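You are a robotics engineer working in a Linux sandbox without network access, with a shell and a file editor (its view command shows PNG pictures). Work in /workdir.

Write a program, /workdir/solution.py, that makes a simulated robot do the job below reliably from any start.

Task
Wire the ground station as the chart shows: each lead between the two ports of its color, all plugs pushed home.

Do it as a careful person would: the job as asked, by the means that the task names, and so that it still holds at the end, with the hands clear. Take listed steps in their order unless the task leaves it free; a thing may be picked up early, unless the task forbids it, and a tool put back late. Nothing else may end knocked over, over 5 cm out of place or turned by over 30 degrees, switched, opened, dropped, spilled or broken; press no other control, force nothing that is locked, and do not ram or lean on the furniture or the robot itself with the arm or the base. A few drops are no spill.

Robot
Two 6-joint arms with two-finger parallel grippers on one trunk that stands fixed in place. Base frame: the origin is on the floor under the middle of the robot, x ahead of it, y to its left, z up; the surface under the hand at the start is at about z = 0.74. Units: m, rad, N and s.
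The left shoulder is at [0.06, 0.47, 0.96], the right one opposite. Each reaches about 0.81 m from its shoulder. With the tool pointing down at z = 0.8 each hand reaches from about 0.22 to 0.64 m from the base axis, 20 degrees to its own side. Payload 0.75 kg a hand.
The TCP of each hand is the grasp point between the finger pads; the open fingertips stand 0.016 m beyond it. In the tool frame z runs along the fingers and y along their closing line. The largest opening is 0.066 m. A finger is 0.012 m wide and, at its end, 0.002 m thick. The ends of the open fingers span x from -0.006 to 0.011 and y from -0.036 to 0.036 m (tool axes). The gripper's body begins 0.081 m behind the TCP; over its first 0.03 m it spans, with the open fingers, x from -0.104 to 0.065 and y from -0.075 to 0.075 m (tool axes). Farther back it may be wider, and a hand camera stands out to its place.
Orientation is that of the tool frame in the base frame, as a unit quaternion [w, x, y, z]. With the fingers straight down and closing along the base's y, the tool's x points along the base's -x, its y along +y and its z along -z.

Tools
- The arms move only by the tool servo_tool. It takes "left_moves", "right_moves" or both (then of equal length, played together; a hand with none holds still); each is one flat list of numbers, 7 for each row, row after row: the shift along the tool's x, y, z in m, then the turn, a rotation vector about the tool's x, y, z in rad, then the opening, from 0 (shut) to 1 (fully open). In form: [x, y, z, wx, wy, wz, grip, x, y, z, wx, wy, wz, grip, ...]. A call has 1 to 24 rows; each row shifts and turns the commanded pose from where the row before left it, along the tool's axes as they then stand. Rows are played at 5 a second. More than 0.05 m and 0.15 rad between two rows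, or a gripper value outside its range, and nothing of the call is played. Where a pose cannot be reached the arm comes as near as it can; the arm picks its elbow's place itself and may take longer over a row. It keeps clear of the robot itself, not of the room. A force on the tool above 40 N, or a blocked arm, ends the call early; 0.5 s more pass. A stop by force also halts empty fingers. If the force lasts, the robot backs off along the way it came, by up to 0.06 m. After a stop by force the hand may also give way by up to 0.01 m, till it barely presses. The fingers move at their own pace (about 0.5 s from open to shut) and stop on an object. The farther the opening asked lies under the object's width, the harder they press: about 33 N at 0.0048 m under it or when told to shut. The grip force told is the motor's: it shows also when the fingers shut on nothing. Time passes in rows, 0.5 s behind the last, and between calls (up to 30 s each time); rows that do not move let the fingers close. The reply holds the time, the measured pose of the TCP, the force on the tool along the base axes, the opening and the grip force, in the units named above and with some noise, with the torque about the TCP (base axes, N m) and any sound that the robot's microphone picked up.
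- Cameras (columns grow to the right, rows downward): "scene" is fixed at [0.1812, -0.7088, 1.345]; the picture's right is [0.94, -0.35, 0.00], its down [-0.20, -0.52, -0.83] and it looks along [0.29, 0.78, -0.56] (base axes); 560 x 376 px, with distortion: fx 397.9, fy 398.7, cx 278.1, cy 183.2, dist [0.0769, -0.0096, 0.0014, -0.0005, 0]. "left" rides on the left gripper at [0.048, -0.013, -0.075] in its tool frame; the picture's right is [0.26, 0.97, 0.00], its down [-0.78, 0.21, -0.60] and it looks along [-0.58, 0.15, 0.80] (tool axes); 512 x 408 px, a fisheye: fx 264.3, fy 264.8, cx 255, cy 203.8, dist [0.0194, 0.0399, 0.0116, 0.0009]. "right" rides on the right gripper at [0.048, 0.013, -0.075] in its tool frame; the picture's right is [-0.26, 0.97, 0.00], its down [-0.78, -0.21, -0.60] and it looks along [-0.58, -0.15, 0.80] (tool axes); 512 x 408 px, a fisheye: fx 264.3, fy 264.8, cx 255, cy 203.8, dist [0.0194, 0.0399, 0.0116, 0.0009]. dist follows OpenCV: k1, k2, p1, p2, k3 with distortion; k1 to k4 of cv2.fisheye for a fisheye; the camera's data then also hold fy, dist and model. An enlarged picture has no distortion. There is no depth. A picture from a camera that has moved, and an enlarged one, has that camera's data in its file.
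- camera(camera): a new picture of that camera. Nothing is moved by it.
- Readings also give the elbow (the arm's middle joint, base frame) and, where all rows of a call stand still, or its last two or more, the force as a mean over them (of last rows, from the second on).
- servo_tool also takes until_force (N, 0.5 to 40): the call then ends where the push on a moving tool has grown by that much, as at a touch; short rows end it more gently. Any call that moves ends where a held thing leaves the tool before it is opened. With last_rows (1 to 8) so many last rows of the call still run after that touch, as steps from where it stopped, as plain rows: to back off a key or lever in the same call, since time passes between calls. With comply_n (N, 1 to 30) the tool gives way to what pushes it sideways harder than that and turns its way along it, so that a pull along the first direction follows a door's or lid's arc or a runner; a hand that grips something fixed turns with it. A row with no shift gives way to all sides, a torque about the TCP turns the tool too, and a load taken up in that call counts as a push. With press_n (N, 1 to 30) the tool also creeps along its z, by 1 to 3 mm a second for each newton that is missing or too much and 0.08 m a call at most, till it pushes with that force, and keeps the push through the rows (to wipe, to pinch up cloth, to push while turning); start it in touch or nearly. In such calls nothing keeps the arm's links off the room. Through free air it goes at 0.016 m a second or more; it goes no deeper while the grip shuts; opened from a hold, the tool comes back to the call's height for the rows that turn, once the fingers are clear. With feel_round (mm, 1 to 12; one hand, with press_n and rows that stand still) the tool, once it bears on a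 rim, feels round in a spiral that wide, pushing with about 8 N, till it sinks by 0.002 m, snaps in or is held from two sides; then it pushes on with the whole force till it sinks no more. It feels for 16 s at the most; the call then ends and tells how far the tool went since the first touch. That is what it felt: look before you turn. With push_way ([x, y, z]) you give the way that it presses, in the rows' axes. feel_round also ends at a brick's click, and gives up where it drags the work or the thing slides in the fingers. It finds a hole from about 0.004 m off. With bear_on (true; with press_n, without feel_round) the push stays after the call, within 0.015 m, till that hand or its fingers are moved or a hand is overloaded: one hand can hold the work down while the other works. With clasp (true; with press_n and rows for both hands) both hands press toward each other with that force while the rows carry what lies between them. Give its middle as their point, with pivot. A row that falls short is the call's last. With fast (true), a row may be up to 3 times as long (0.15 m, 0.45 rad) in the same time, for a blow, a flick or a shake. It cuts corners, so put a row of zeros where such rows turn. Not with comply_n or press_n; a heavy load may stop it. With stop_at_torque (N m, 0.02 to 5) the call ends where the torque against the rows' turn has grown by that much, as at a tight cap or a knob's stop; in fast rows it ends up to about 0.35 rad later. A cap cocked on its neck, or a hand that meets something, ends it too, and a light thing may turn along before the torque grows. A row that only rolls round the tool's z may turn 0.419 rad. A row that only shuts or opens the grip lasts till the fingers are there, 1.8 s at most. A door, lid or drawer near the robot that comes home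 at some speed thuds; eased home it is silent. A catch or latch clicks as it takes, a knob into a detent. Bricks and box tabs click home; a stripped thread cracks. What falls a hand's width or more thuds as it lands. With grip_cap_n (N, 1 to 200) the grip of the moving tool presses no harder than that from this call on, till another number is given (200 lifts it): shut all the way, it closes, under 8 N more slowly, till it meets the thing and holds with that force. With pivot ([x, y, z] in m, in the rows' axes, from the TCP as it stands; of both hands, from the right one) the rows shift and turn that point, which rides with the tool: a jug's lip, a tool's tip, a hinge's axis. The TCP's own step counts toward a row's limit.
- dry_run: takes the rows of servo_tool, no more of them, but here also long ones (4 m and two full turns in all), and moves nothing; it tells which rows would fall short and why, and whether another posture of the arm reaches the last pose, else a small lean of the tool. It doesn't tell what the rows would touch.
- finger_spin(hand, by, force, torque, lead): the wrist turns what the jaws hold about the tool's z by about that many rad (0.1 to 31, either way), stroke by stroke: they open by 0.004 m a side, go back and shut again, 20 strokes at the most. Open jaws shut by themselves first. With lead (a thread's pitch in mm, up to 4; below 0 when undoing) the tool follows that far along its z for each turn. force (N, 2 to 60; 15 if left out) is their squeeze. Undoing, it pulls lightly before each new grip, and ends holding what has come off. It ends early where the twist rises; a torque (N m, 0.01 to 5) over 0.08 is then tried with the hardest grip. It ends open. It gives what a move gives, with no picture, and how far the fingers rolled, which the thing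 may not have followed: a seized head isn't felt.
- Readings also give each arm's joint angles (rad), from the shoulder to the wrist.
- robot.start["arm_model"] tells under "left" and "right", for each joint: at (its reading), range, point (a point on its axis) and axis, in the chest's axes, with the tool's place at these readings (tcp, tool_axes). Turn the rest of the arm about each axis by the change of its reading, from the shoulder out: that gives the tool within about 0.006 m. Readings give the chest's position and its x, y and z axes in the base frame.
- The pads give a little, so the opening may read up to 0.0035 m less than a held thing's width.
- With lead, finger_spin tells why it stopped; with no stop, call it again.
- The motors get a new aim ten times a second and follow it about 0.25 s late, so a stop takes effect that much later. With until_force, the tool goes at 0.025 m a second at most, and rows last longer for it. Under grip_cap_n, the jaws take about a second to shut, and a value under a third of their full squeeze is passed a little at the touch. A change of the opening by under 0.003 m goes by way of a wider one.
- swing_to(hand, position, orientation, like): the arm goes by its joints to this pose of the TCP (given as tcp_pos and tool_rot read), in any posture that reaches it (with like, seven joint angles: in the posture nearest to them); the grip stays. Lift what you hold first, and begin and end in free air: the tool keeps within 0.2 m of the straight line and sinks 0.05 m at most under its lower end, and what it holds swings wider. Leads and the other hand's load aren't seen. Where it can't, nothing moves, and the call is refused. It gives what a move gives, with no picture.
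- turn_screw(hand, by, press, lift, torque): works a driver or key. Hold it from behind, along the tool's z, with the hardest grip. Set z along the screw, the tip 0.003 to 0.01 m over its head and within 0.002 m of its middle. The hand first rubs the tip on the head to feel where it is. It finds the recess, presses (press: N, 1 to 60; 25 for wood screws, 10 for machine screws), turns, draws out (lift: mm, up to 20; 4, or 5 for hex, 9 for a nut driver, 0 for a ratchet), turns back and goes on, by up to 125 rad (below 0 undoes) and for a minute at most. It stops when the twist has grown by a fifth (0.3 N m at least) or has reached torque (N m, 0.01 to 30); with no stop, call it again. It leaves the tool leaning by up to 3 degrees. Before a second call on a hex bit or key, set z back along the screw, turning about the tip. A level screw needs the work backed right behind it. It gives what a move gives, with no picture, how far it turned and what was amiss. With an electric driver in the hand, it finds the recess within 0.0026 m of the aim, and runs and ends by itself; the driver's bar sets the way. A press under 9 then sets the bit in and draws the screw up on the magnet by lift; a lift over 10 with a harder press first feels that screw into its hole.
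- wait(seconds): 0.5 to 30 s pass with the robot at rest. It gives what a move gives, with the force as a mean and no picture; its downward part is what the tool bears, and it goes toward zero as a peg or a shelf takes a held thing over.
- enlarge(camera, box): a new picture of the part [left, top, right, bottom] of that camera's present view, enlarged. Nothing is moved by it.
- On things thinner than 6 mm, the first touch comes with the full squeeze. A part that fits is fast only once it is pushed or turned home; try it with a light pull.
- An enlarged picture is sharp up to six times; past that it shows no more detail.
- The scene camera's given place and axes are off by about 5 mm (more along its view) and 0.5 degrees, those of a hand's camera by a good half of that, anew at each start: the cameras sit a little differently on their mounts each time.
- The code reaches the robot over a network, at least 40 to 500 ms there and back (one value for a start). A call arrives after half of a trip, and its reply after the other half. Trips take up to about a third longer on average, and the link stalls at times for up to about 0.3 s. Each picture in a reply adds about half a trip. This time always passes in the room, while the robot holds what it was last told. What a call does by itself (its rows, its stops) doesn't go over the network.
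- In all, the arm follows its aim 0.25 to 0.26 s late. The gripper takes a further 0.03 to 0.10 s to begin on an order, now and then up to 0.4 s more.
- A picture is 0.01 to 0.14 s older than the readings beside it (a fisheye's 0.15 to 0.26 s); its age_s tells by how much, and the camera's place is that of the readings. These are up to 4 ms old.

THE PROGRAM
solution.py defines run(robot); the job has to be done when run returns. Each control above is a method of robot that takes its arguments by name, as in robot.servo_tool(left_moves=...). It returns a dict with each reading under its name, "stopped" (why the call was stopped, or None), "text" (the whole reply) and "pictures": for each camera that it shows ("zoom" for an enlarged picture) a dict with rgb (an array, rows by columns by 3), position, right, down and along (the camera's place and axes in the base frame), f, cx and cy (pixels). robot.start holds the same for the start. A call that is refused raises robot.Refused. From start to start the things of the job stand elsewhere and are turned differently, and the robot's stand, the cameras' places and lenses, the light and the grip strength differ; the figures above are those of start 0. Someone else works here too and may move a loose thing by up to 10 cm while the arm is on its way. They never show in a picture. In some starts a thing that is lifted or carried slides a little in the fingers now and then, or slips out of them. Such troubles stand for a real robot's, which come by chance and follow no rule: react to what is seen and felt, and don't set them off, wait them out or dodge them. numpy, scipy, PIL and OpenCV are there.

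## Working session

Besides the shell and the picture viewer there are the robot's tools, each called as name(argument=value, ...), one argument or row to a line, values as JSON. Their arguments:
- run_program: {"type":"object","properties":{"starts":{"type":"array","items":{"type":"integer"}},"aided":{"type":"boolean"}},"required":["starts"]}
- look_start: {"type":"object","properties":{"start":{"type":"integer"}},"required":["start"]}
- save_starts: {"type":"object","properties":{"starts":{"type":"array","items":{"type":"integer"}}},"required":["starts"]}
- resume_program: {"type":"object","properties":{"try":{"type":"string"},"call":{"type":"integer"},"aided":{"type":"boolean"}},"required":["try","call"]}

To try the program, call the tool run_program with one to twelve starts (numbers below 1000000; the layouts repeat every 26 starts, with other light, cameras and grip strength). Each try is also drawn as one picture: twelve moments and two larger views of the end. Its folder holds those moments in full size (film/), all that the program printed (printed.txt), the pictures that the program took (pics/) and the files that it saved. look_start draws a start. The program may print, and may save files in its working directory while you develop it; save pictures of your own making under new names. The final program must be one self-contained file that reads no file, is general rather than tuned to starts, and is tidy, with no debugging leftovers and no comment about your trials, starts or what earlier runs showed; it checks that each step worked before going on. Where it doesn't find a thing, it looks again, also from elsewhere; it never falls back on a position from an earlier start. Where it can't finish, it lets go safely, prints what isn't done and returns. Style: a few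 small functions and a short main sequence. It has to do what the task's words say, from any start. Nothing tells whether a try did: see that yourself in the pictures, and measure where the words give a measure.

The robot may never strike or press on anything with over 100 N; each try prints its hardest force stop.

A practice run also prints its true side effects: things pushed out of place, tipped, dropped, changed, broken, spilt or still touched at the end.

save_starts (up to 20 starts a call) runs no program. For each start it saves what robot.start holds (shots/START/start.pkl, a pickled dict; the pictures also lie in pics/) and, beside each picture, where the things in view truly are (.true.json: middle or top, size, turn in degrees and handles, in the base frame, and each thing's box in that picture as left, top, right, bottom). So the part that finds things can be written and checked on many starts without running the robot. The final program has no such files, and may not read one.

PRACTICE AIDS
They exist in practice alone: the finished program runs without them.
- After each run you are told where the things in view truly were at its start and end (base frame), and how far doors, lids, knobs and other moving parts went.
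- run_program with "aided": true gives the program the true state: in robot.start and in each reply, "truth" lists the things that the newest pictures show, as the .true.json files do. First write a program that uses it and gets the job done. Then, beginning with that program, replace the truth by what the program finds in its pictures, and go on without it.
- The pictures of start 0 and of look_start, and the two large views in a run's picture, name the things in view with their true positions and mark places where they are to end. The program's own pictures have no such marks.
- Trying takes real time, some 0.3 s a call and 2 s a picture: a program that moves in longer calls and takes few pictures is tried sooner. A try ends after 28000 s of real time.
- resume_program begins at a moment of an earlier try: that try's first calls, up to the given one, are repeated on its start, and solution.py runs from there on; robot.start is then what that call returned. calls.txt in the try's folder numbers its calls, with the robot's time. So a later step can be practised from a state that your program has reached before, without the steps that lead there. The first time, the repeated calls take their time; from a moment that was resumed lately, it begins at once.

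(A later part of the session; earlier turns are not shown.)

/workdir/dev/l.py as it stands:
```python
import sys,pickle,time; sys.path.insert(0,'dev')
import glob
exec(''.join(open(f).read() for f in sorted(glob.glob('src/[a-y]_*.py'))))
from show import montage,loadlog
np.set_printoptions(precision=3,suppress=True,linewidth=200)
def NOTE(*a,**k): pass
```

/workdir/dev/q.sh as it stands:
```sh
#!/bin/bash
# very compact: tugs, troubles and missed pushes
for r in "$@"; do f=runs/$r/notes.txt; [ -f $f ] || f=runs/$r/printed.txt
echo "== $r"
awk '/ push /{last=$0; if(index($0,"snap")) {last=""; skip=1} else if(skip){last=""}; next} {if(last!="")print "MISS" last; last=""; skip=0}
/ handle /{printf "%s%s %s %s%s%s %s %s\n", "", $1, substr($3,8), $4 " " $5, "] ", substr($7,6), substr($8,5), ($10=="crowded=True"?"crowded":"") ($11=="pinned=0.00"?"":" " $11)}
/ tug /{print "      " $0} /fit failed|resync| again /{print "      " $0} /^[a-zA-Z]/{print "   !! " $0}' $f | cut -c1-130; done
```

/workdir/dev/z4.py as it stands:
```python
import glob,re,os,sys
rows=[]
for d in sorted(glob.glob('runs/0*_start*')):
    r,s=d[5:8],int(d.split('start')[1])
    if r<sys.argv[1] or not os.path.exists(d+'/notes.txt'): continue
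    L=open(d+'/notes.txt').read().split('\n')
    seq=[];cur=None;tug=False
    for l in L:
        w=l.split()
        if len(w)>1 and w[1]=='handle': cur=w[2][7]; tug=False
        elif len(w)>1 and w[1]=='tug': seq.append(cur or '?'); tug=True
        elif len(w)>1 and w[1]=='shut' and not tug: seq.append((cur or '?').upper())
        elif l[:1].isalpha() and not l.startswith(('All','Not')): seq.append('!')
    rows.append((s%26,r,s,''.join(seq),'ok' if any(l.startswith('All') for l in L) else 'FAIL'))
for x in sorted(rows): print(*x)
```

run_program(
  starts=[1041,1042,1043,1044,1045,1048,1049,1051,1053,1055,1056,1057],
  aided=true,
)

```text
start 1041: the program ran to its end; ended at 1001 s after 928 calls; force stops 0; side effects: none; picture: runs/036_start1041/film.png
truly, at the start (base frame, m): red lead middle [0.318, 0.121, 0.743]; red plug middle [0.291, 0.365, 0.746], turned -173.0 degrees; red plug middle [0.377, -0.113, 0.746], turned -150.0 degrees; blue lead middle [0.357, -0.007, 0.743]; blue plug middle [0.312, 0.225, 0.75], turned -163.0 degrees; blue plug middle [0.357, -0.243, 0.746], turned -175.0 degrees; yellow lead middle [0.457, 0.023, 0.743]; yellow plug middle [0.477, 0.272, 0.746], turned 175.0 degrees; yellow plug middle [0.436, -0.226, 0.746], turned 175.0 degrees; green lead middle [0.242, 0.0, 0.743]; green plug middle [0.248, 0.25, 0.746], turned 179.0 degrees; green plug middle [0.236, -0.249, 0.746], turned 179.0 degrees; blue stick end middle [0.395, 0.415, 0.759], turned -90.0 degrees
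truly, at the end (base frame, m): red lead middle [0.393, 0.18, 0.759]; red plug middle [0.517, 0.27, 0.78], turned 87.0 degrees; red plug middle [0.517, 0.115, 0.78], turned -91.0 degrees; blue lead middle [0.404, -0.077, 0.757]; blue plug middle [0.517, 0.055, 0.779], turned 94.0 degrees; blue plug middle [0.517, -0.21, 0.78], turned -91.0 degrees; yellow lead middle [0.4, 0.084, 0.757]; yellow plug middle [0.519, 0.21, 0.78], turned 91.0 degrees; yellow plug middle [0.519, -0.04, 0.78], turned -89.0 degrees; green lead middle [0.392, -0.185, 0.758]; green plug middle [0.519, -0.1, 0.78], turned 88.0 degrees; green plug middle [0.519, -0.27, 0.78], turned -90.0 degrees; blue stick end middle [0.395, 0.415, 0.759], turned -90.0 degrees; peg block middle [0.42, 0.415, 0.747], turned -90.0 degrees; blue stick end middle [0.445, 0.415, 0.759], turned -90.0 degrees; stick gimbal middle [0.38, 0.485, 0.762], turned -90.0 degrees
All eight plugs are home.

start 1042: the program ran to its end; ended at 3653 s after 3621 calls; force stops 0; side effects: none; picture: runs/036_start1042/film.png
truly, at the start (base frame, m): red lead middle [0.405, 0.127, 0.743]; red plug middle [0.343, 0.366, 0.746], turned -170.0 degrees; red plug middle [0.467, -0.112, 0.746], turned -166.0 degrees; blue lead middle [0.349, 0.118, 0.744]; blue plug middle [0.392, 0.361, 0.746], turned 175.0 degrees; blue plug middle [0.304, -0.124, 0.746], turned 172.0 degrees; yellow lead middle [0.357, 0.024, 0.744]; yellow plug middle [0.402, 0.269, 0.746], turned 170.0 degrees; yellow plug middle [0.332, -0.224, 0.746], turned -179.0 degrees; green lead middle [0.355, -0.002, 0.743]; green plug middle [0.334, 0.244, 0.746], turned 175.0 degrees; green plug middle [0.375, -0.247, 0.746], turned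 180.0 degrees; blue stick end middle [0.395, 0.465, 0.759], turned -90.0 degrees; wiring chart middle [0.707, -0.015, 0.923], turned -92.0 degrees; blue stick end middle [0.445, 0.465, 0.759], turned -90.0 degrees; peg block middle [0.42, 0.465, 0.747], turned -90.0 degrees
truly, at the end (base frame, m): red lead middle [0.401, 0.213, 0.757]; red plug middle [0.516, 0.32, 0.78], turned 92.0 degrees; red plug middle [0.517, 0.165, 0.78], turned -88.0 degrees; blue lead middle [0.365, 0.007, 0.75]; blue plug middle [0.206, 0.184, 0.746], turned -136.0 degrees; blue plug middle [0.516, -0.161, 0.78], turned -83.0 degrees; yellow lead middle [0.404, 0.123, 0.761]; yellow plug middle [0.519, 0.26, 0.78], turned -88.0 degrees; yellow plug middle [0.519, 0.01, 0.78], turned -153.0 degrees; green lead middle [0.348, -0.158, 0.75]; green plug middle [0.429, -0.063, 0.751], turned 94.0 degrees; green plug middle [0.519, -0.22, 0.78], turned -89.0 degrees; blue stick end middle [0.395, 0.465, 0.759], turned -90.0 degrees; peg block middle [0.42, 0.465, 0.747], turned -90.0 degrees; blue stick end middle [0.445, 0.465, 0.759], turned -90.0 degrees; stick gimbal middle [0.38, 0.535, 0.762], turned -90.0 degrees
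Not pushed home: POWER B, RECORDER OUT

start 1043: the program ran to its end; ended at 1773 s after 1510 calls; force stops 0; side effects: none; picture: runs/036_start1043/film.png
truly, at the start (base frame, m): red lead middle [0.407, 0.164, 0.743]; red plug middle [0.45, 0.408, 0.746], turned 170.0 degrees; red plug middle [0.367, -0.08, 0.746], turned 173.0 degrees; blue lead middle [0.358, 0.017, 0.743]; blue plug middle [0.34, 0.264, 0.746], turned -175.0 degrees; blue plug middle [0.379, -0.23, 0.746], turned -175.0 degrees; yellow lead middle [0.461, 0.065, 0.743]; yellow plug middle [0.473, 0.315, 0.746], turned 177.0 degrees; yellow plug middle [0.446, -0.184, 0.746], turned 177.0 degrees; green lead middle [0.302, 0.118, 0.743]; green plug middle [0.315, 0.368, 0.746], turned 177.0 degrees; green plug middle [0.289, -0.132, 0.746], turned 177.0 degrees; blue stick end middle [0.395, 0.465, 0.759], turned -90.0 degrees; blue stick end middle [0.445, 0.465, 0.759], turned -90.0 degrees; peg block middle [0.42, 0.465, 0.747], turned -90.0 degrees; wiring chart middle [0.711, 0.212, 0.923], turned -82.0 degrees
truly, at the end (base frame, m): red lead middle [0.392, 0.23, 0.758]; red plug middle [0.517, 0.32, 0.78], turned 94.0 degrees; red plug middle [0.517, 0.165, 0.78], turned -91.0 degrees; blue lead middle [0.456, -0.048, 0.764]; blue plug middle [0.517, 0.105, 0.78], turned 93.0 degrees; blue plug middle [0.517, -0.16, 0.781], turned -94.0 degrees; yellow lead middle [0.4, 0.135, 0.759]; yellow plug middle [0.519, 0.26, 0.78], turned 92.0 degrees; yellow plug middle [0.519, 0.01, 0.78], turned -88.0 degrees; green lead middle [0.393, -0.13, 0.757]; green plug middle [0.519, -0.05, 0.78], turned 89.0 degrees; green plug middle [0.519, -0.22, 0.78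], turned -89.0 degrees; blue stick end middle [0.395, 0.465, 0.759], turned -90.0 degrees; peg block middle [0.42, 0.465, 0.747], turned -90.0 degrees; blue stick end middle [0.445, 0.465, 0.759], turned -90.0 degrees; stick gimbal middle [0.38, 0.535, 0.762], turned -90.0 degrees
All eight plugs are home.

start 1044: the program ran to its end; ended at 877 s after 880 calls; force stops 0; side effects: none; picture: runs/036_start1044/film.png
truly, at the start (base frame, m): red lead middle [0.417, 0.088, 0.745]; red plug middle [0.444, 0.335, 0.746], turned -6.0 degrees; red plug middle [0.389, -0.159, 0.746], turned -7.0 degrees; blue lead middle [0.305, 0.019, 0.744]; blue plug middle [0.299, 0.263, 0.746], turned -178.0 degrees; blue plug middle [0.317, -0.221, 0.746], turned -170.0 degrees; yellow lead middle [0.371, 0.094, 0.743]; yellow plug middle [0.319, 0.338, 0.746], turned -170.0 degrees; yellow plug middle [0.433, -0.147, 0.746], turned -167.0 degrees; green lead middle [0.291, -0.062, 0.743]; green plug middle [0.289, 0.184, 0.746], turned 171.0 degrees; green plug middle [0.305, -0.309, 0.746], turned -177.0 degrees; blue stick end middle [0.395, 0.415, 0.759], turned -90.0 degrees; blue stick end middle [0.445, 0.415, 0.759], turned -90.0 degrees; peg block middle [0.42, 0.415, 0.747], turned -90.0 degrees; stick gimbal middle [0.38, 0.485, 0.762], turned -90.0 degrees
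truly, at the end (base frame, m): red lead middle [0.409, 0.157, 0.791]; red plug middle [0.516, 0.269, 0.78], turned -89.0 degrees; red plug middle [0.516, 0.115, 0.78], turned 90.0 degrees; blue lead middle [0.405, -0.074, 0.759]; blue plug middle [0.516, 0.056, 0.781], turned 83.0 degrees; blue plug middle [0.517, -0.21, 0.78], turned -90.0 degrees; yellow lead middle [0.402, 0.069, 0.76]; yellow plug middle [0.519, 0.21, 0.78], turned 90.0 degrees; yellow plug middle [0.519, -0.04, 0.78], turned -89.0 degrees; green lead middle [0.392, -0.183, 0.759]; green plug middle [0.519, -0.1, 0.78], turned 88.0 degrees; green plug middle [0.519, -0.27, 0.78], turned -90.0 degrees; blue stick end middle [0.395, 0.415, 0.759], turned -90.0 degrees; peg block middle [0.42, 0.415, 0.747], turned -90.0 degrees; blue stick end middle [0.445, 0.415, 0.759], turned -90.0 degrees; stick gimbal middle [0.38, 0.485, 0.762], turned -90.0 degrees
All eight plugs are home.

start 1045: the program ran to its end; ended at 1174 s after 1181 calls; force stops 0; side effects: none; picture: runs/036_start1045/film.png
truly, at the start (base frame, m): red lead middle [0.445, 0.067, 0.743]; red plug middle [0.423, 0.313, 0.746], turned -173.0 degrees; red plug middle [0.496, -0.173, 0.746], turned -167.0 degrees; blue lead middle [0.331, 0.064, 0.743]; blue plug middle [0.339, 0.312, 0.746], turned 178.0 degrees; blue plug middle [0.324, -0.183, 0.746], turned 178.0 degrees; yellow lead middle [0.463, -0.036, 0.744]; yellow plug middle [0.515, 0.209, 0.746], turned 168.0 degrees; yellow plug middle [0.394, -0.276, 0.746], turned 162.0 degrees; green lead middle [0.276, 0.1, 0.743]; green plug middle [0.275, 0.35, 0.746], turned -180.0 degrees; green plug middle [0.278, -0.15, 0.746], turned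 -180.0 degrees
truly, at the end (base frame, m): red lead middle [0.392, 0.186, 0.756]; red plug middle [0.517, 0.27, 0.78], turned 89.0 degrees; red plug middle [0.517, 0.115, 0.78], turned -89.0 degrees; blue lead middle [0.405, -0.077, 0.757]; blue plug middle [0.517, 0.055, 0.78], turned 89.0 degrees; blue plug middle [0.517, -0.21, 0.78], turned -90.0 degrees; yellow lead middle [0.4, 0.085, 0.758]; yellow plug middle [0.519, 0.21, 0.78], turned 91.0 degrees; yellow plug middle [0.519, -0.04, 0.78], turned -90.0 degrees; green lead middle [0.392, -0.184, 0.759]; green plug middle [0.519, -0.1, 0.78], turned 88.0 degrees; green plug middle [0.519, -0.27, 0.78], turned -89.0 degrees; blue stick end middle [0.395, 0.415, 0.759], turned -90.0 degrees; peg block middle [0.42, 0.415, 0.747], turned -90.0 degrees; blue stick end middle [0.445, 0.415, 0.759], turned -90.0 degrees; stick gimbal middle [0.38, 0.485, 0.762], turned -90.0 degrees
All eight plugs are home.

start 1048: the program ran to its end; ended at 800 s after 764 calls; force stops 0; side effects: none; picture: runs/036_start1048/film.png
truly, at the start (base frame, m): red lead middle [0.318, 0.124, 0.743]; red plug middle [0.296, 0.371, 0.746], turned -174.0 degrees; red plug middle [0.348, -0.122, 0.746], turned -172.0 degrees; blue lead middle [0.326, 0.0, 0.744]; blue plug middle [0.333, 0.246, 0.746], turned 174.0 degrees; blue plug middle [0.324, -0.248, 0.746], turned -179.0 degrees; yellow lead middle [0.422, -0.04, 0.743]; yellow plug middle [0.39, 0.208, 0.746], turned -173.0 degrees; yellow plug middle [0.451, -0.288, 0.746], turned -173.0 degrees; green lead middle [0.248, -0.062, 0.743]; green plug middle [0.245, 0.188, 0.746], turned -179.0 degrees; green plug middle [0.251, -0.312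, 0.746], turned -179.0 degrees; blue stick end middle [0.395, 0.415, 0.759], turned -90.0 degrees; blue stick end middle [0.445, 0.415, 0.759], turned -90.0 degrees; peg block middle [0.42, 0.415, 0.747], turned -90.0 degrees; stick gimbal middle [0.38, 0.485, 0.762], turned -90.0 degrees
truly, at the end (base frame, m): red lead middle [0.393, 0.166, 0.759]; red plug middle [0.516, 0.269, 0.78], turned 94.0 degrees; red plug middle [0.517, 0.116, 0.78], turned -91.0 degrees; blue lead middle [0.405, -0.078, 0.757]; blue plug middle [0.517, 0.055, 0.78], turned 89.0 degrees; blue plug middle [0.517, -0.21, 0.78], turned -90.0 degrees; yellow lead middle [0.4, 0.085, 0.757]; yellow plug middle [0.519, 0.21, 0.78], turned 91.0 degrees; yellow plug middle [0.519, -0.04, 0.78], turned -90.0 degrees; green lead middle [0.392, -0.185, 0.759]; green plug middle [0.519, -0.1, 0.78], turned 90.0 degrees; green plug middle [0.519, -0.27, 0.78], turned -90.0 degrees; blue stick end middle [0.395, 0.415, 0.759], turned -90.0 degrees; peg block middle [0.42, 0.415, 0.747], turned -90.0 degrees; blue stick end middle [0.445, 0.415, 0.759], turned -90.0 degrees; stick gimbal middle [0.38, 0.485, 0.762], turned -90.0 degrees
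All eight plugs are home.

start 1049: the program ran to its end; ended at 1172 s after 1078 calls; force stops 0; side effects: none; picture: runs/036_start1049/film.png
truly, at the start (base frame, m): red lead middle [0.403, 0.082, 0.744]; red plug middle [0.364, 0.327, 0.746], turned -173.0 degrees; red plug middle [0.468, -0.157, 0.746], turned -161.0 degrees; blue lead middle [0.258, 0.094, 0.743]; blue plug middle [0.236, 0.34, 0.746], turned -178.0 degrees; blue plug middle [0.281, -0.152, 0.746], turned -178.0 degrees; yellow lead middle [0.443, 0.028, 0.743]; yellow plug middle [0.49, 0.273, 0.746], turned 171.0 degrees; yellow plug middle [0.395, -0.217, 0.746], turned 175.0 degrees; green lead middle [0.248, 0.01, 0.744]; green plug middle [0.284, 0.254, 0.746], turned 166.0 degrees; green plug middle [0.251, -0.237, 0.746], turned -175.0 degrees; blue stick end middle [0.395, 0.415, 0.759], turned -90.0 degrees
truly, at the end (base frame, m): red lead middle [0.407, 0.154, 0.761]; red plug middle [0.517, 0.27, 0.78], turned 91.0 degrees; red plug middle [0.517, 0.115, 0.78], turned -87.0 degrees; blue lead middle [0.41, -0.094, 0.755]; blue plug middle [0.517, 0.055, 0.78], turned 91.0 degrees; blue plug middle [0.517, -0.21, 0.78], turned -88.0 degrees; yellow lead middle [0.418, 0.089, 0.759]; yellow plug middle [0.519, 0.21, 0.78], turned 91.0 degrees; yellow plug middle [0.519, -0.04, 0.78], turned -90.0 degrees; green lead middle [0.4, -0.171, 0.762]; green plug middle [0.519, -0.1, 0.78], turned -83.0 degrees; green plug middle [0.519, -0.27, 0.78], turned 91.0 degrees; blue stick end middle [0.395, 0.415, 0.759], turned -90.0 degrees; peg block middle [0.42, 0.415, 0.747], turned -90.0 degrees; blue stick end middle [0.445, 0.415, 0.759], turned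 -90.0 degrees; stick gimbal middle [0.38, 0.485, 0.762], turned -90.0 degrees
All eight plugs are home.

start 1051: the program ran to its end; ended at 1062 s after 1070 calls; force stops 0; side effects: none; picture: runs/036_start1051/film.png
truly, at the start (base frame, m): red lead middle [0.366, 0.033, 0.744]; red plug middle [0.369, 0.281, 0.746], turned -180.0 degrees; red plug middle [0.377, -0.214, 0.746], turned -177.0 degrees; blue lead middle [0.366, 0.103, 0.743]; blue plug middle [0.34, 0.349, 0.746], turned -177.0 degrees; blue plug middle [0.392, -0.144, 0.746], turned -174.0 degrees; yellow lead middle [0.474, 0.074, 0.743]; yellow plug middle [0.5, 0.323, 0.746], turned 174.0 degrees; yellow plug middle [0.446, -0.174, 0.746], turned 174.0 degrees; green lead middle [0.3, -0.05, 0.743]; green plug middle [0.274, 0.199, 0.746], turned -174.0 degrees; green plug middle [0.325, -0.298, 0.746], turned -174.0 degrees; blue stick end middle [0.395, 0.415, 0.759], turned -90.0 degrees; blue stick end middle [0.445, 0.415, 0.759], turned -90.0 degrees; peg block middle [0.42, 0.415, 0.747], turned -90.0 degrees; wiring chart middle [0.73, 0.114, 0.923], turned -83.0 degrees
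truly, at the end (base frame, m): red lead middle [0.393, 0.176, 0.758]; red plug middle [0.517, 0.27, 0.78], turned 90.0 degrees; red plug middle [0.517, 0.115, 0.78], turned -89.0 degrees; blue lead middle [0.404, -0.075, 0.758]; blue plug middle [0.517, 0.055, 0.78], turned 90.0 degrees; blue plug middle [0.517, -0.21, 0.78], turned -90.0 degrees; yellow lead middle [0.399, 0.086, 0.759]; yellow plug middle [0.519, 0.21, 0.78], turned 90.0 degrees; yellow plug middle [0.519, -0.04, 0.78], turned -88.0 degrees; green lead middle [0.392, -0.183, 0.759]; green plug middle [0.519, -0.1, 0.78], turned 88.0 degrees; green plug middle [0.519, -0.27, 0.78], turned -90.0 degrees; blue stick end middle [0.395, 0.415, 0.759], turned -90.0 degrees; peg block middle [0.42, 0.415, 0.747], turned -90.0 degrees; blue stick end middle [0.445, 0.415, 0.759], turned -90.0 degrees; stick gimbal middle [0.38, 0.485, 0.762], turned -90.0 degrees
All eight plugs are home.

start 1053: the program ran to its end; ended at 897 s after 863 calls; force stops 0; side effects: none; picture: runs/036_start1053/film.png
truly, at the start (base frame, m): red lead middle [0.349, 0.025, 0.743]; red plug middle [0.317, 0.27, 0.746], turned -173.0 degrees; red plug middle [0.381, -0.219, 0.746], turned -175.0 degrees; blue lead middle [0.36, 0.045, 0.744]; blue plug middle [0.424, 0.284, 0.746], turned 169.0 degrees; blue plug middle [0.313, -0.194, 0.746], turned 178.0 degrees; yellow lead middle [0.41, -0.093, 0.743]; yellow plug middle [0.411, 0.157, 0.746], turned 175.0 degrees; yellow plug middle [0.419, -0.343, 0.746], turned -178.0 degrees; green lead middle [0.273, -0.076, 0.743]; green plug middle [0.241, 0.172, 0.746], turned -173.0 degrees; green plug middle [0.304, -0.324, 0.746], turned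 -173.0 degrees; blue stick end middle [0.395, 0.365, 0.759], turned -90.0 degrees; blue stick end middle [0.445, 0.365, 0.759], turned -90.0 degrees; peg block middle [0.42, 0.365, 0.747], turned -90.0 degrees; stick gimbal middle [0.38, 0.435, 0.762], turned -90.0 degrees
truly, at the end (base frame, m): red lead middle [0.391, 0.141, 0.758]; red plug middle [0.517, 0.22, 0.78], turned 90.0 degrees; red plug middle [0.517, 0.065, 0.78], turned -92.0 degrees; blue lead middle [0.405, -0.125, 0.758]; blue plug middle [0.517, 0.005, 0.78], turned 90.0 degrees; blue plug middle [0.517, -0.26, 0.78], turned -90.0 degrees; yellow lead middle [0.4, 0.03, 0.758]; yellow plug middle [0.519, 0.16, 0.78], turned 91.0 degrees; yellow plug middle [0.519, -0.09, 0.78], turned -90.0 degrees; green lead middle [0.392, -0.234, 0.759]; green plug middle [0.519, -0.15, 0.78], turned 89.0 degrees; green plug middle [0.519, -0.32, 0.78], turned -90.0 degrees; blue stick end middle [0.395, 0.365, 0.759], turned -90.0 degrees; peg block middle [0.42, 0.365, 0.747], turned -90.0 degrees; blue stick end middle [0.445, 0.365, 0.759], turned -90.0 degrees; stick gimbal middle [0.38, 0.435, 0.762], turned -90.0 degrees
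All eight plugs are home.

start 1055: the program ran to its end; ended at 834 s after 845 calls; force stops 0; side effects: none; picture: runs/036_start1055/film.png
truly, at the start (base frame, m): red lead middle [0.336, 0.199, 0.743]; red plug middle [0.287, 0.442, 0.746], turned -169.0 degrees; red plug middle [0.385, -0.044, 0.746], turned -169.0 degrees; blue lead middle [0.313, 0.033, 0.743]; blue plug middle [0.306, 0.281, 0.746], turned -178.0 degrees; blue plug middle [0.322, -0.214, 0.746], turned -178.0 degrees; yellow lead middle [0.442, 0.032, 0.743]; yellow plug middle [0.49, 0.277, 0.746], turned 169.0 degrees; yellow plug middle [0.392, -0.213, 0.746], turned 169.0 degrees; green lead middle [0.237, 0.116, 0.743]; green plug middle [0.233, 0.366, 0.746], turned -179.0 degrees; green plug middle [0.24, -0.134, 0.746], turned -179.0 degrees; blue stick end middle [0.395, 0.465, 0.759], turned -90.0 degrees; blue stick end middle [0.445, 0.465, 0.759], turned -90.0 degrees; peg block middle [0.42, 0.465, 0.747], turned -90.0 degrees; stick gimbal middle [0.38, 0.535, 0.762], turned -90.0 degrees
truly, at the end (base frame, m): red lead middle [0.391, 0.24, 0.76]; red plug middle [0.517, 0.32, 0.78], turned 86.0 degrees; red plug middle [0.517, 0.165, 0.78], turned -94.0 degrees; blue lead middle [0.405, -0.029, 0.758]; blue plug middle [0.517, 0.105, 0.78], turned 89.0 degrees; blue plug middle [0.517, -0.16, 0.78], turned -90.0 degrees; yellow lead middle [0.399, 0.137, 0.758]; yellow plug middle [0.519, 0.26, 0.78], turned 90.0 degrees; yellow plug middle [0.519, 0.01, 0.78], turned -90.0 degrees; green lead middle [0.392, -0.133, 0.758]; green plug middle [0.519, -0.05, 0.78], turned 89.0 degrees; green plug middle [0.519, -0.22, 0.78], turned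 -90.0 degrees; blue stick end middle [0.395, 0.465, 0.759], turned -90.0 degrees; peg block middle [0.42, 0.465, 0.747], turned -90.0 degrees; blue stick end middle [0.445, 0.465, 0.759], turned -90.0 degrees; stick gimbal middle [0.38, 0.535, 0.762], turned -90.0 degrees
All eight plugs are home.

start 1056: the program ran to its end; ended at 986 s after 988 calls; force stops 0; side effects: none; picture: runs/036_start1056/film.png
truly, at the start (base frame, m): red lead middle [0.35, 0.16, 0.743]; red plug middle [0.333, 0.407, 0.746], turned -176.0 degrees; red plug middle [0.368, -0.087, 0.746], turned -176.0 degrees; blue lead middle [0.328, 0.044, 0.743]; blue plug middle [0.296, 0.29, 0.746], turned -172.0 degrees; blue plug middle [0.363, -0.201, 0.746], turned -172.0 degrees; yellow lead middle [0.414, 0.151, 0.743]; yellow plug middle [0.401, 0.401, 0.746], turned -177.0 degrees; yellow plug middle [0.424, -0.099, 0.746], turned -177.0 degrees; green lead middle [0.271, 0.223, 0.743]; green plug middle [0.281, 0.473, 0.746], turned 178.0 degrees; green plug middle [0.262, -0.027, 0.746], turned 178.0 degrees; blue stick end middle [0.395, 0.515, 0.759], turned -90.0 degrees; blue stick end middle [0.445, 0.515, 0.759], turned -90.0 degrees; peg block middle [0.42, 0.515, 0.747], turned -90.0 degrees; stick gimbal middle [0.38, 0.585, 0.762], turned -90.0 degrees
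truly, at the end (base frame, m): red lead middle [0.393, 0.285, 0.759]; red plug middle [0.517, 0.37, 0.78], turned 85.0 degrees; red plug middle [0.517, 0.215, 0.78], turned -92.0 degrees; blue lead middle [0.406, 0.019, 0.757]; blue plug middle [0.517, 0.155, 0.78], turned 88.0 degrees; blue plug middle [0.517, -0.11, 0.78], turned -89.0 degrees; yellow lead middle [0.4, 0.184, 0.757]; yellow plug middle [0.519, 0.31, 0.78], turned 92.0 degrees; yellow plug middle [0.519, 0.06, 0.78], turned -90.0 degrees; green lead middle [0.392, -0.084, 0.758]; green plug middle [0.519, 0.0, 0.78], turned 89.0 degrees; green plug middle [0.519, -0.17, 0.78], turned -90.0 degrees; blue stick end middle [0.395, 0.515, 0.759], turned -90.0 degrees; wire guard middle [0.363, -0.6, 0.833], turned -90.0 degrees; peg block middle [0.42, 0.515, 0.747], turned -90.0 degrees; blue stick end middle [0.445, 0.515, 0.759], turned -90.0 degrees
All eight plugs are home.

start 1057: the program ran to its end; ended at 1052 s after 1066 calls; force stops 0; side effects: none; picture: runs/036_start1057/film.png
truly, at the start (base frame, m): red lead middle [0.43, 0.056, 0.743]; red plug middle [0.479, 0.281, 0.746], turned -167.0 degrees; red plug middle [0.374, -0.171, 0.746], turned -177.0 degrees; blue lead middle [0.354, 0.093, 0.743]; blue plug middle [0.394, 0.338, 0.746], turned 171.0 degrees; blue plug middle [0.317, -0.152, 0.746], turned 171.0 degrees; yellow lead middle [0.42, -0.013, 0.744]; yellow plug middle [0.426, 0.237, 0.746], turned 174.0 degrees; yellow plug middle [0.417, -0.263, 0.746], turned 179.0 degrees; green lead middle [0.275, 0.071, 0.743]; green plug middle [0.282, 0.321, 0.746], turned 179.0 degrees; green plug middle [0.269, -0.179, 0.746], turned 178.0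 degrees; blue stick end middle [0.395, 0.415, 0.759], turned -90.0 degrees; wiring chart middle [0.727, -0.03, 0.923], turned -86.0 degrees; peg block middle [0.42, 0.415, 0.747], turned -90.0 degrees
truly, at the end (base frame, m): red lead middle [0.416, 0.143, 0.76]; red plug middle [0.517, 0.27, 0.78], turned 91.0 degrees; red plug middle [0.517, 0.115, 0.78], turned -90.0 degrees; blue lead middle [0.407, -0.066, 0.758]; blue plug middle [0.517, 0.055, 0.78], turned 88.0 degrees; blue plug middle [0.517, -0.21, 0.78], turned -89.0 degrees; yellow lead middle [0.405, 0.069, 0.756]; yellow plug middle [0.519, 0.21, 0.78], turned 91.0 degrees; yellow plug middle [0.519, -0.04, 0.78], turned -89.0 degrees; green lead middle [0.392, -0.183, 0.758]; green plug middle [0.519, -0.1, 0.78], turned 89.0 degrees; green plug middle [0.519, -0.27, 0.78], turned -89.0 degrees; blue stick end middle [0.395, 0.415, 0.759], turned -90.0 degrees; peg block middle [0.42, 0.415, 0.747], turned -90.0 degrees; blue stick end middle [0.445, 0.415, 0.759], turned -90.0 degrees; stick gimbal middle [0.38, 0.485, 0.762], turned -90.0 degrees
All eight plugs are home.
```

```bash
cd /workdir; python3 dev/z4.py 036; dev/q.sh 036_start1042 | grep -v "fit failed" | head -75; python3 dev/w1.py 036_start1042 0 1700 3 600
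```

```text
1 036 1041 YyYRRBBgGG ok
2 036 1042 RrRBGbB!bB!bYYb!gG!gG!gG!G!gG!G!gG!G! FAIL
3 036 1043 YYRrRbBGgGbbbbB ok
4 036 1044 RrRYYBBGG ok
5 036 1045 yYRr!rRYBB!bbBGG ok
8 036 1048 YYRRBBGG ok
9 036 1049 yYYRrRBBGggG ok
11 036 1051 !Y!yYRrRBB!BGG ok
13 036 1053 YYBBRrRGG ok
15 036 1055 YYRRBBgGG ok
16 036 1056 YY!YRRBBggGG ok
17 036 1057 rR!rYYR!BRrRBGG ok
== 036_start1042
101 red at=[0.345 0.371] RECEIVERDC left 
177 red at=[0.458 -0.098] POWERA None 
       177 tug arm=left at=[0.444 -0.055 0.746] angles=[-73.9 0.0 30.0] end=[0.390 0.040 0.747] room=26.00
240 red at=[0.426 -0.038] POWERA left 
319 blue at=[0.321 -0.114] MONITORDC right 
399 green at=[0.387 -0.255] MONITORAV right 
423 green at=[0.387 -0.255] MONITORAV right 
447 green at=[0.387 -0.255] MONITORAV right 
528 blue at=[0.413 0.267] POWERB left crowded
       528 tug arm=right at=[0.389 0.019 0.746] angles=[-22.4 0.0 30.0] end=[0.330 -0.080 0.746] room=26.00
606 blue at=[0.375 0.171] POWERB left 
   !! the fingers caught more than the blue lead
684 blue at=[0.375 0.179] POWERB left crowded
       684 tug arm=right at=[0.307 0.016 0.746] angles=[-36.1 0.0 30.0] end=[0.300 -0.040 0.747] room=26.00
760 blue at=[0.362 0.124] POWERB left 
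   !! the blue plug sits badly in the fingers
836 blue at=[0.346 0.116] POWERB left crowded
       836 tug arm=left at=[0.284 0.042 0.746] angles=[-140.9 0.0 30.0] end=[0.330 -0.040 0.746] room=26.00
916 yellow at=[0.425 0.250] RECEIVERAV left 
992 yellow at=[0.342 -0.163] RECORDERIN right 
MISS1042 push err=[2.9 -0.4 -1.8] push=7.50 F[-9.9 -5.8 0.9] w10.8  true [0.505, 0.01, 0.784] 146.0 93
MISS1057 push err=[3.0 1.1 -0.9] push=7.50 F[-8.1 -2.9 -1.9] w10.8  true [0.505, 0.011, 0.783] 154.0 94
MISS1077 push err=[1.2 2.1 -0.8] push=7.50 F[-9.3 -1.8 -1.4] w10.8  true [0.505, 0.012, 0.778] 68.0 89
1131 blue at=[0.295 0.175] POWERB None 
      1131 tug arm=right at=[0.399 0.087 0.746] angles=[99.0 0.0 30.0] end=[0.300 -0.040 0.746] room=26.00
   !! the fingers missed the blue lead
1218 green at=[0.331 0.172] RECORDEROUT left  pinned=0.04
      1218 tug arm=right at=[0.339 0.064 0.746] angles=[100.9 0.0 30.0] end=[0.300 -0.000 0.746] room=26.00
1307 green at=[0.309 0.112] RECORDEROUT left 
   !! the green plug is not in the fingers
1396 green at=[0.372 0.079] RECORDEROUT left crowded
      1396 tug arm=right at=[0.324 0.010 0.746] angles=[73.2 0.0 30.0] end=[0.330 -0.200 0.746] room=26.00
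1486 green at=[0.354 -0.143] RECORDEROUT right 
1510 green at=[0.359 -0.144] RECORDEROUT right 
1534 green at=[0.359 -0.144] RECORDEROUT right 
MISS1581 push err=[-5.3 3.4 -0.6] push=7.50 F[-5.5 3.0 -1.0] w10.8  true [0.499, -0.046, 0.78] 48.0 89
MISS1596 push err=[-4.5 3.1 -0.0] push=7.50 F[-7.1 0.8 -3.2] w10.8  true [0.5, -0.046, 0.781] 73.0 89
MISS1610 push err=[-4.7 3.3 0.1] push=7.50 F[-8.9 -1.8 -4.8] w10.8  true [0.499, -0.046, 0.779] 46.0 89
MISS1626 push err=[1.7 1.5 2.8] push=7.50 F[-14.7 -6.7 6.4] w10.8  true [0.505, -0.048, 0.786] 75.0 90
MISS1640 push err=[-5.1 3.1 0.4] push=7.50 F[-4.3 3.6 -4.5] w10.8  true [0.499, -0.045, 0.781] 45.0 89
MISS1654 push err=[-4.6 0.9 -0.4] push=7.50 F[-9.6 -2.8 1.0] w10.8  true [0.499, -0.051, 0.78] 61.0 89
   !! the green plug did not snap into RECORDER OUT
1721 green at=[0.424 -0.072] RECORDEROUT right crowded
1745 green at=[0.431 -0.071] RECORDEROUT right crowded
1769 green at=[0.431 -0.071] RECORDEROUT right crowded
      1769 tug arm=right at=[0.383 -0.074 0.746] angles=[9.7 0.0 30.0] end=[0.330 -0.120 0.747] room=26.00
1856 green at=[0.372 -0.124] RECORDEROUT right 
1880 green at=[0.378 -0.124] RECORDEROUT right 
1904 green at=[0.378 -0.124] RECORDEROUT right 
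MISS1950 push err=[-5.1 4.7 1.4] push=7.50 F[-9.9 0.9 -1.4] w10.8  true [0.499, -0.044, 0.783] 94.0 90
MISS1966 push err=[-3.5 4.4 1.0] push=7.50 F[-4.6 4.3 -1.8] w10.8  true [0.501, -0.045, 0.782] 92.0 90
MISS1981 push err=[-5.3 6.4 0.3] push=7.50 F[-6.7 4.8 -2.8] w10.8  true [0.5, -0.043, 0.779] 88.0 90
MISS1998 push err=[1.7 1.3 1.2] push=7.50 F[-19.7 -12.3 11.4] w10.8  true [0.505, -0.048, 0.785] 81.0 89
MISS2015 push err=[-7.9 4.4 -0.3] push=7.50 F[-7.4 6.4 -3.9] w10.8  true [0.497, -0.043, 0.781] 81.0 90
MISS2032 push err=[-11.2 4.2 0.5] push=7.50 F[-15.8 -2.3 0.3] w10.8  true [0.493, -0.048, 0.782] 68.0 89
   !! the green plug did not snap into RECORDER OUT
2099 green at=[0.428 -0.070] RECORDEROUT right 
2123 green at=[0.434 -0.070] RECORDEROUT right 
2147 green at=[0.434 -0.070] RECORDEROUT right 
MISS2198 push err=[0.6 6.0 0.8] push=7.50 F[-6.1 6.2 -3.8] w10.8  true [0.505, -0.043, 0.782] 88.0 90
MISS2210 push err=[-6.4 4.9 3.5] push=2.50 F[-29.0 -15.4 16.0] w10.8  true [0.498, -0.045, 0.785] 53.0 89
MISS2227 push err=[-9.6 2.4 -0.3] push=7.50 F[-8.9 2.7 -6.5] w10.8  true [0.495, -0.047, 0.779] 58.0 89
MISS2243 push err=[1.5 2.6 2.7] push=7.50 F[-17.7 -5.1 5.5] w10.8  true [0.505, -0.047, 0.786] 62.0 89
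MISS2257 push err=[-6.1 5.0 1.7] push=7.50 F[-5.6 4.6 -0.2] w10.8  true [0.498, -0.043, 0.783] 71.0 90
MISS2272 push err=[-8.7 2.7 -0.0] push=7.50 F[-17.7 -4.3 -1.5] w10.8  true [0.495, -0.049, 0.781] 61.0 89
   !! the green plug did not snap into RECORDER OUT
2339 green at=[0.425 -0.071] RECORDEROUT right 
2363 green at=[0.431 -0.071] RECORDEROUT right 
2387 green at=[0.431 -0.071] RECORDEROUT right 
      2387 tug arm=right at=[0.359 -0.072 0.746] angles=[17.4 0.0 30.0] end=[0.300 -0.080 0.747] room=26.00
2477 green at=[0.369 -0.061] RECORDEROUT right 
2501 green at=[0.369 -0.061] RECORDEROUT right 
2525 green at=[0.369 -0.061] RECORDEROUT right 
MISS2571 push err=[1.1 2.3 3.2] push=7.50 F[-17.2 -7.6 5.6] w10.8  true [0.505, -0.047, 0.784] 75.0 89
```

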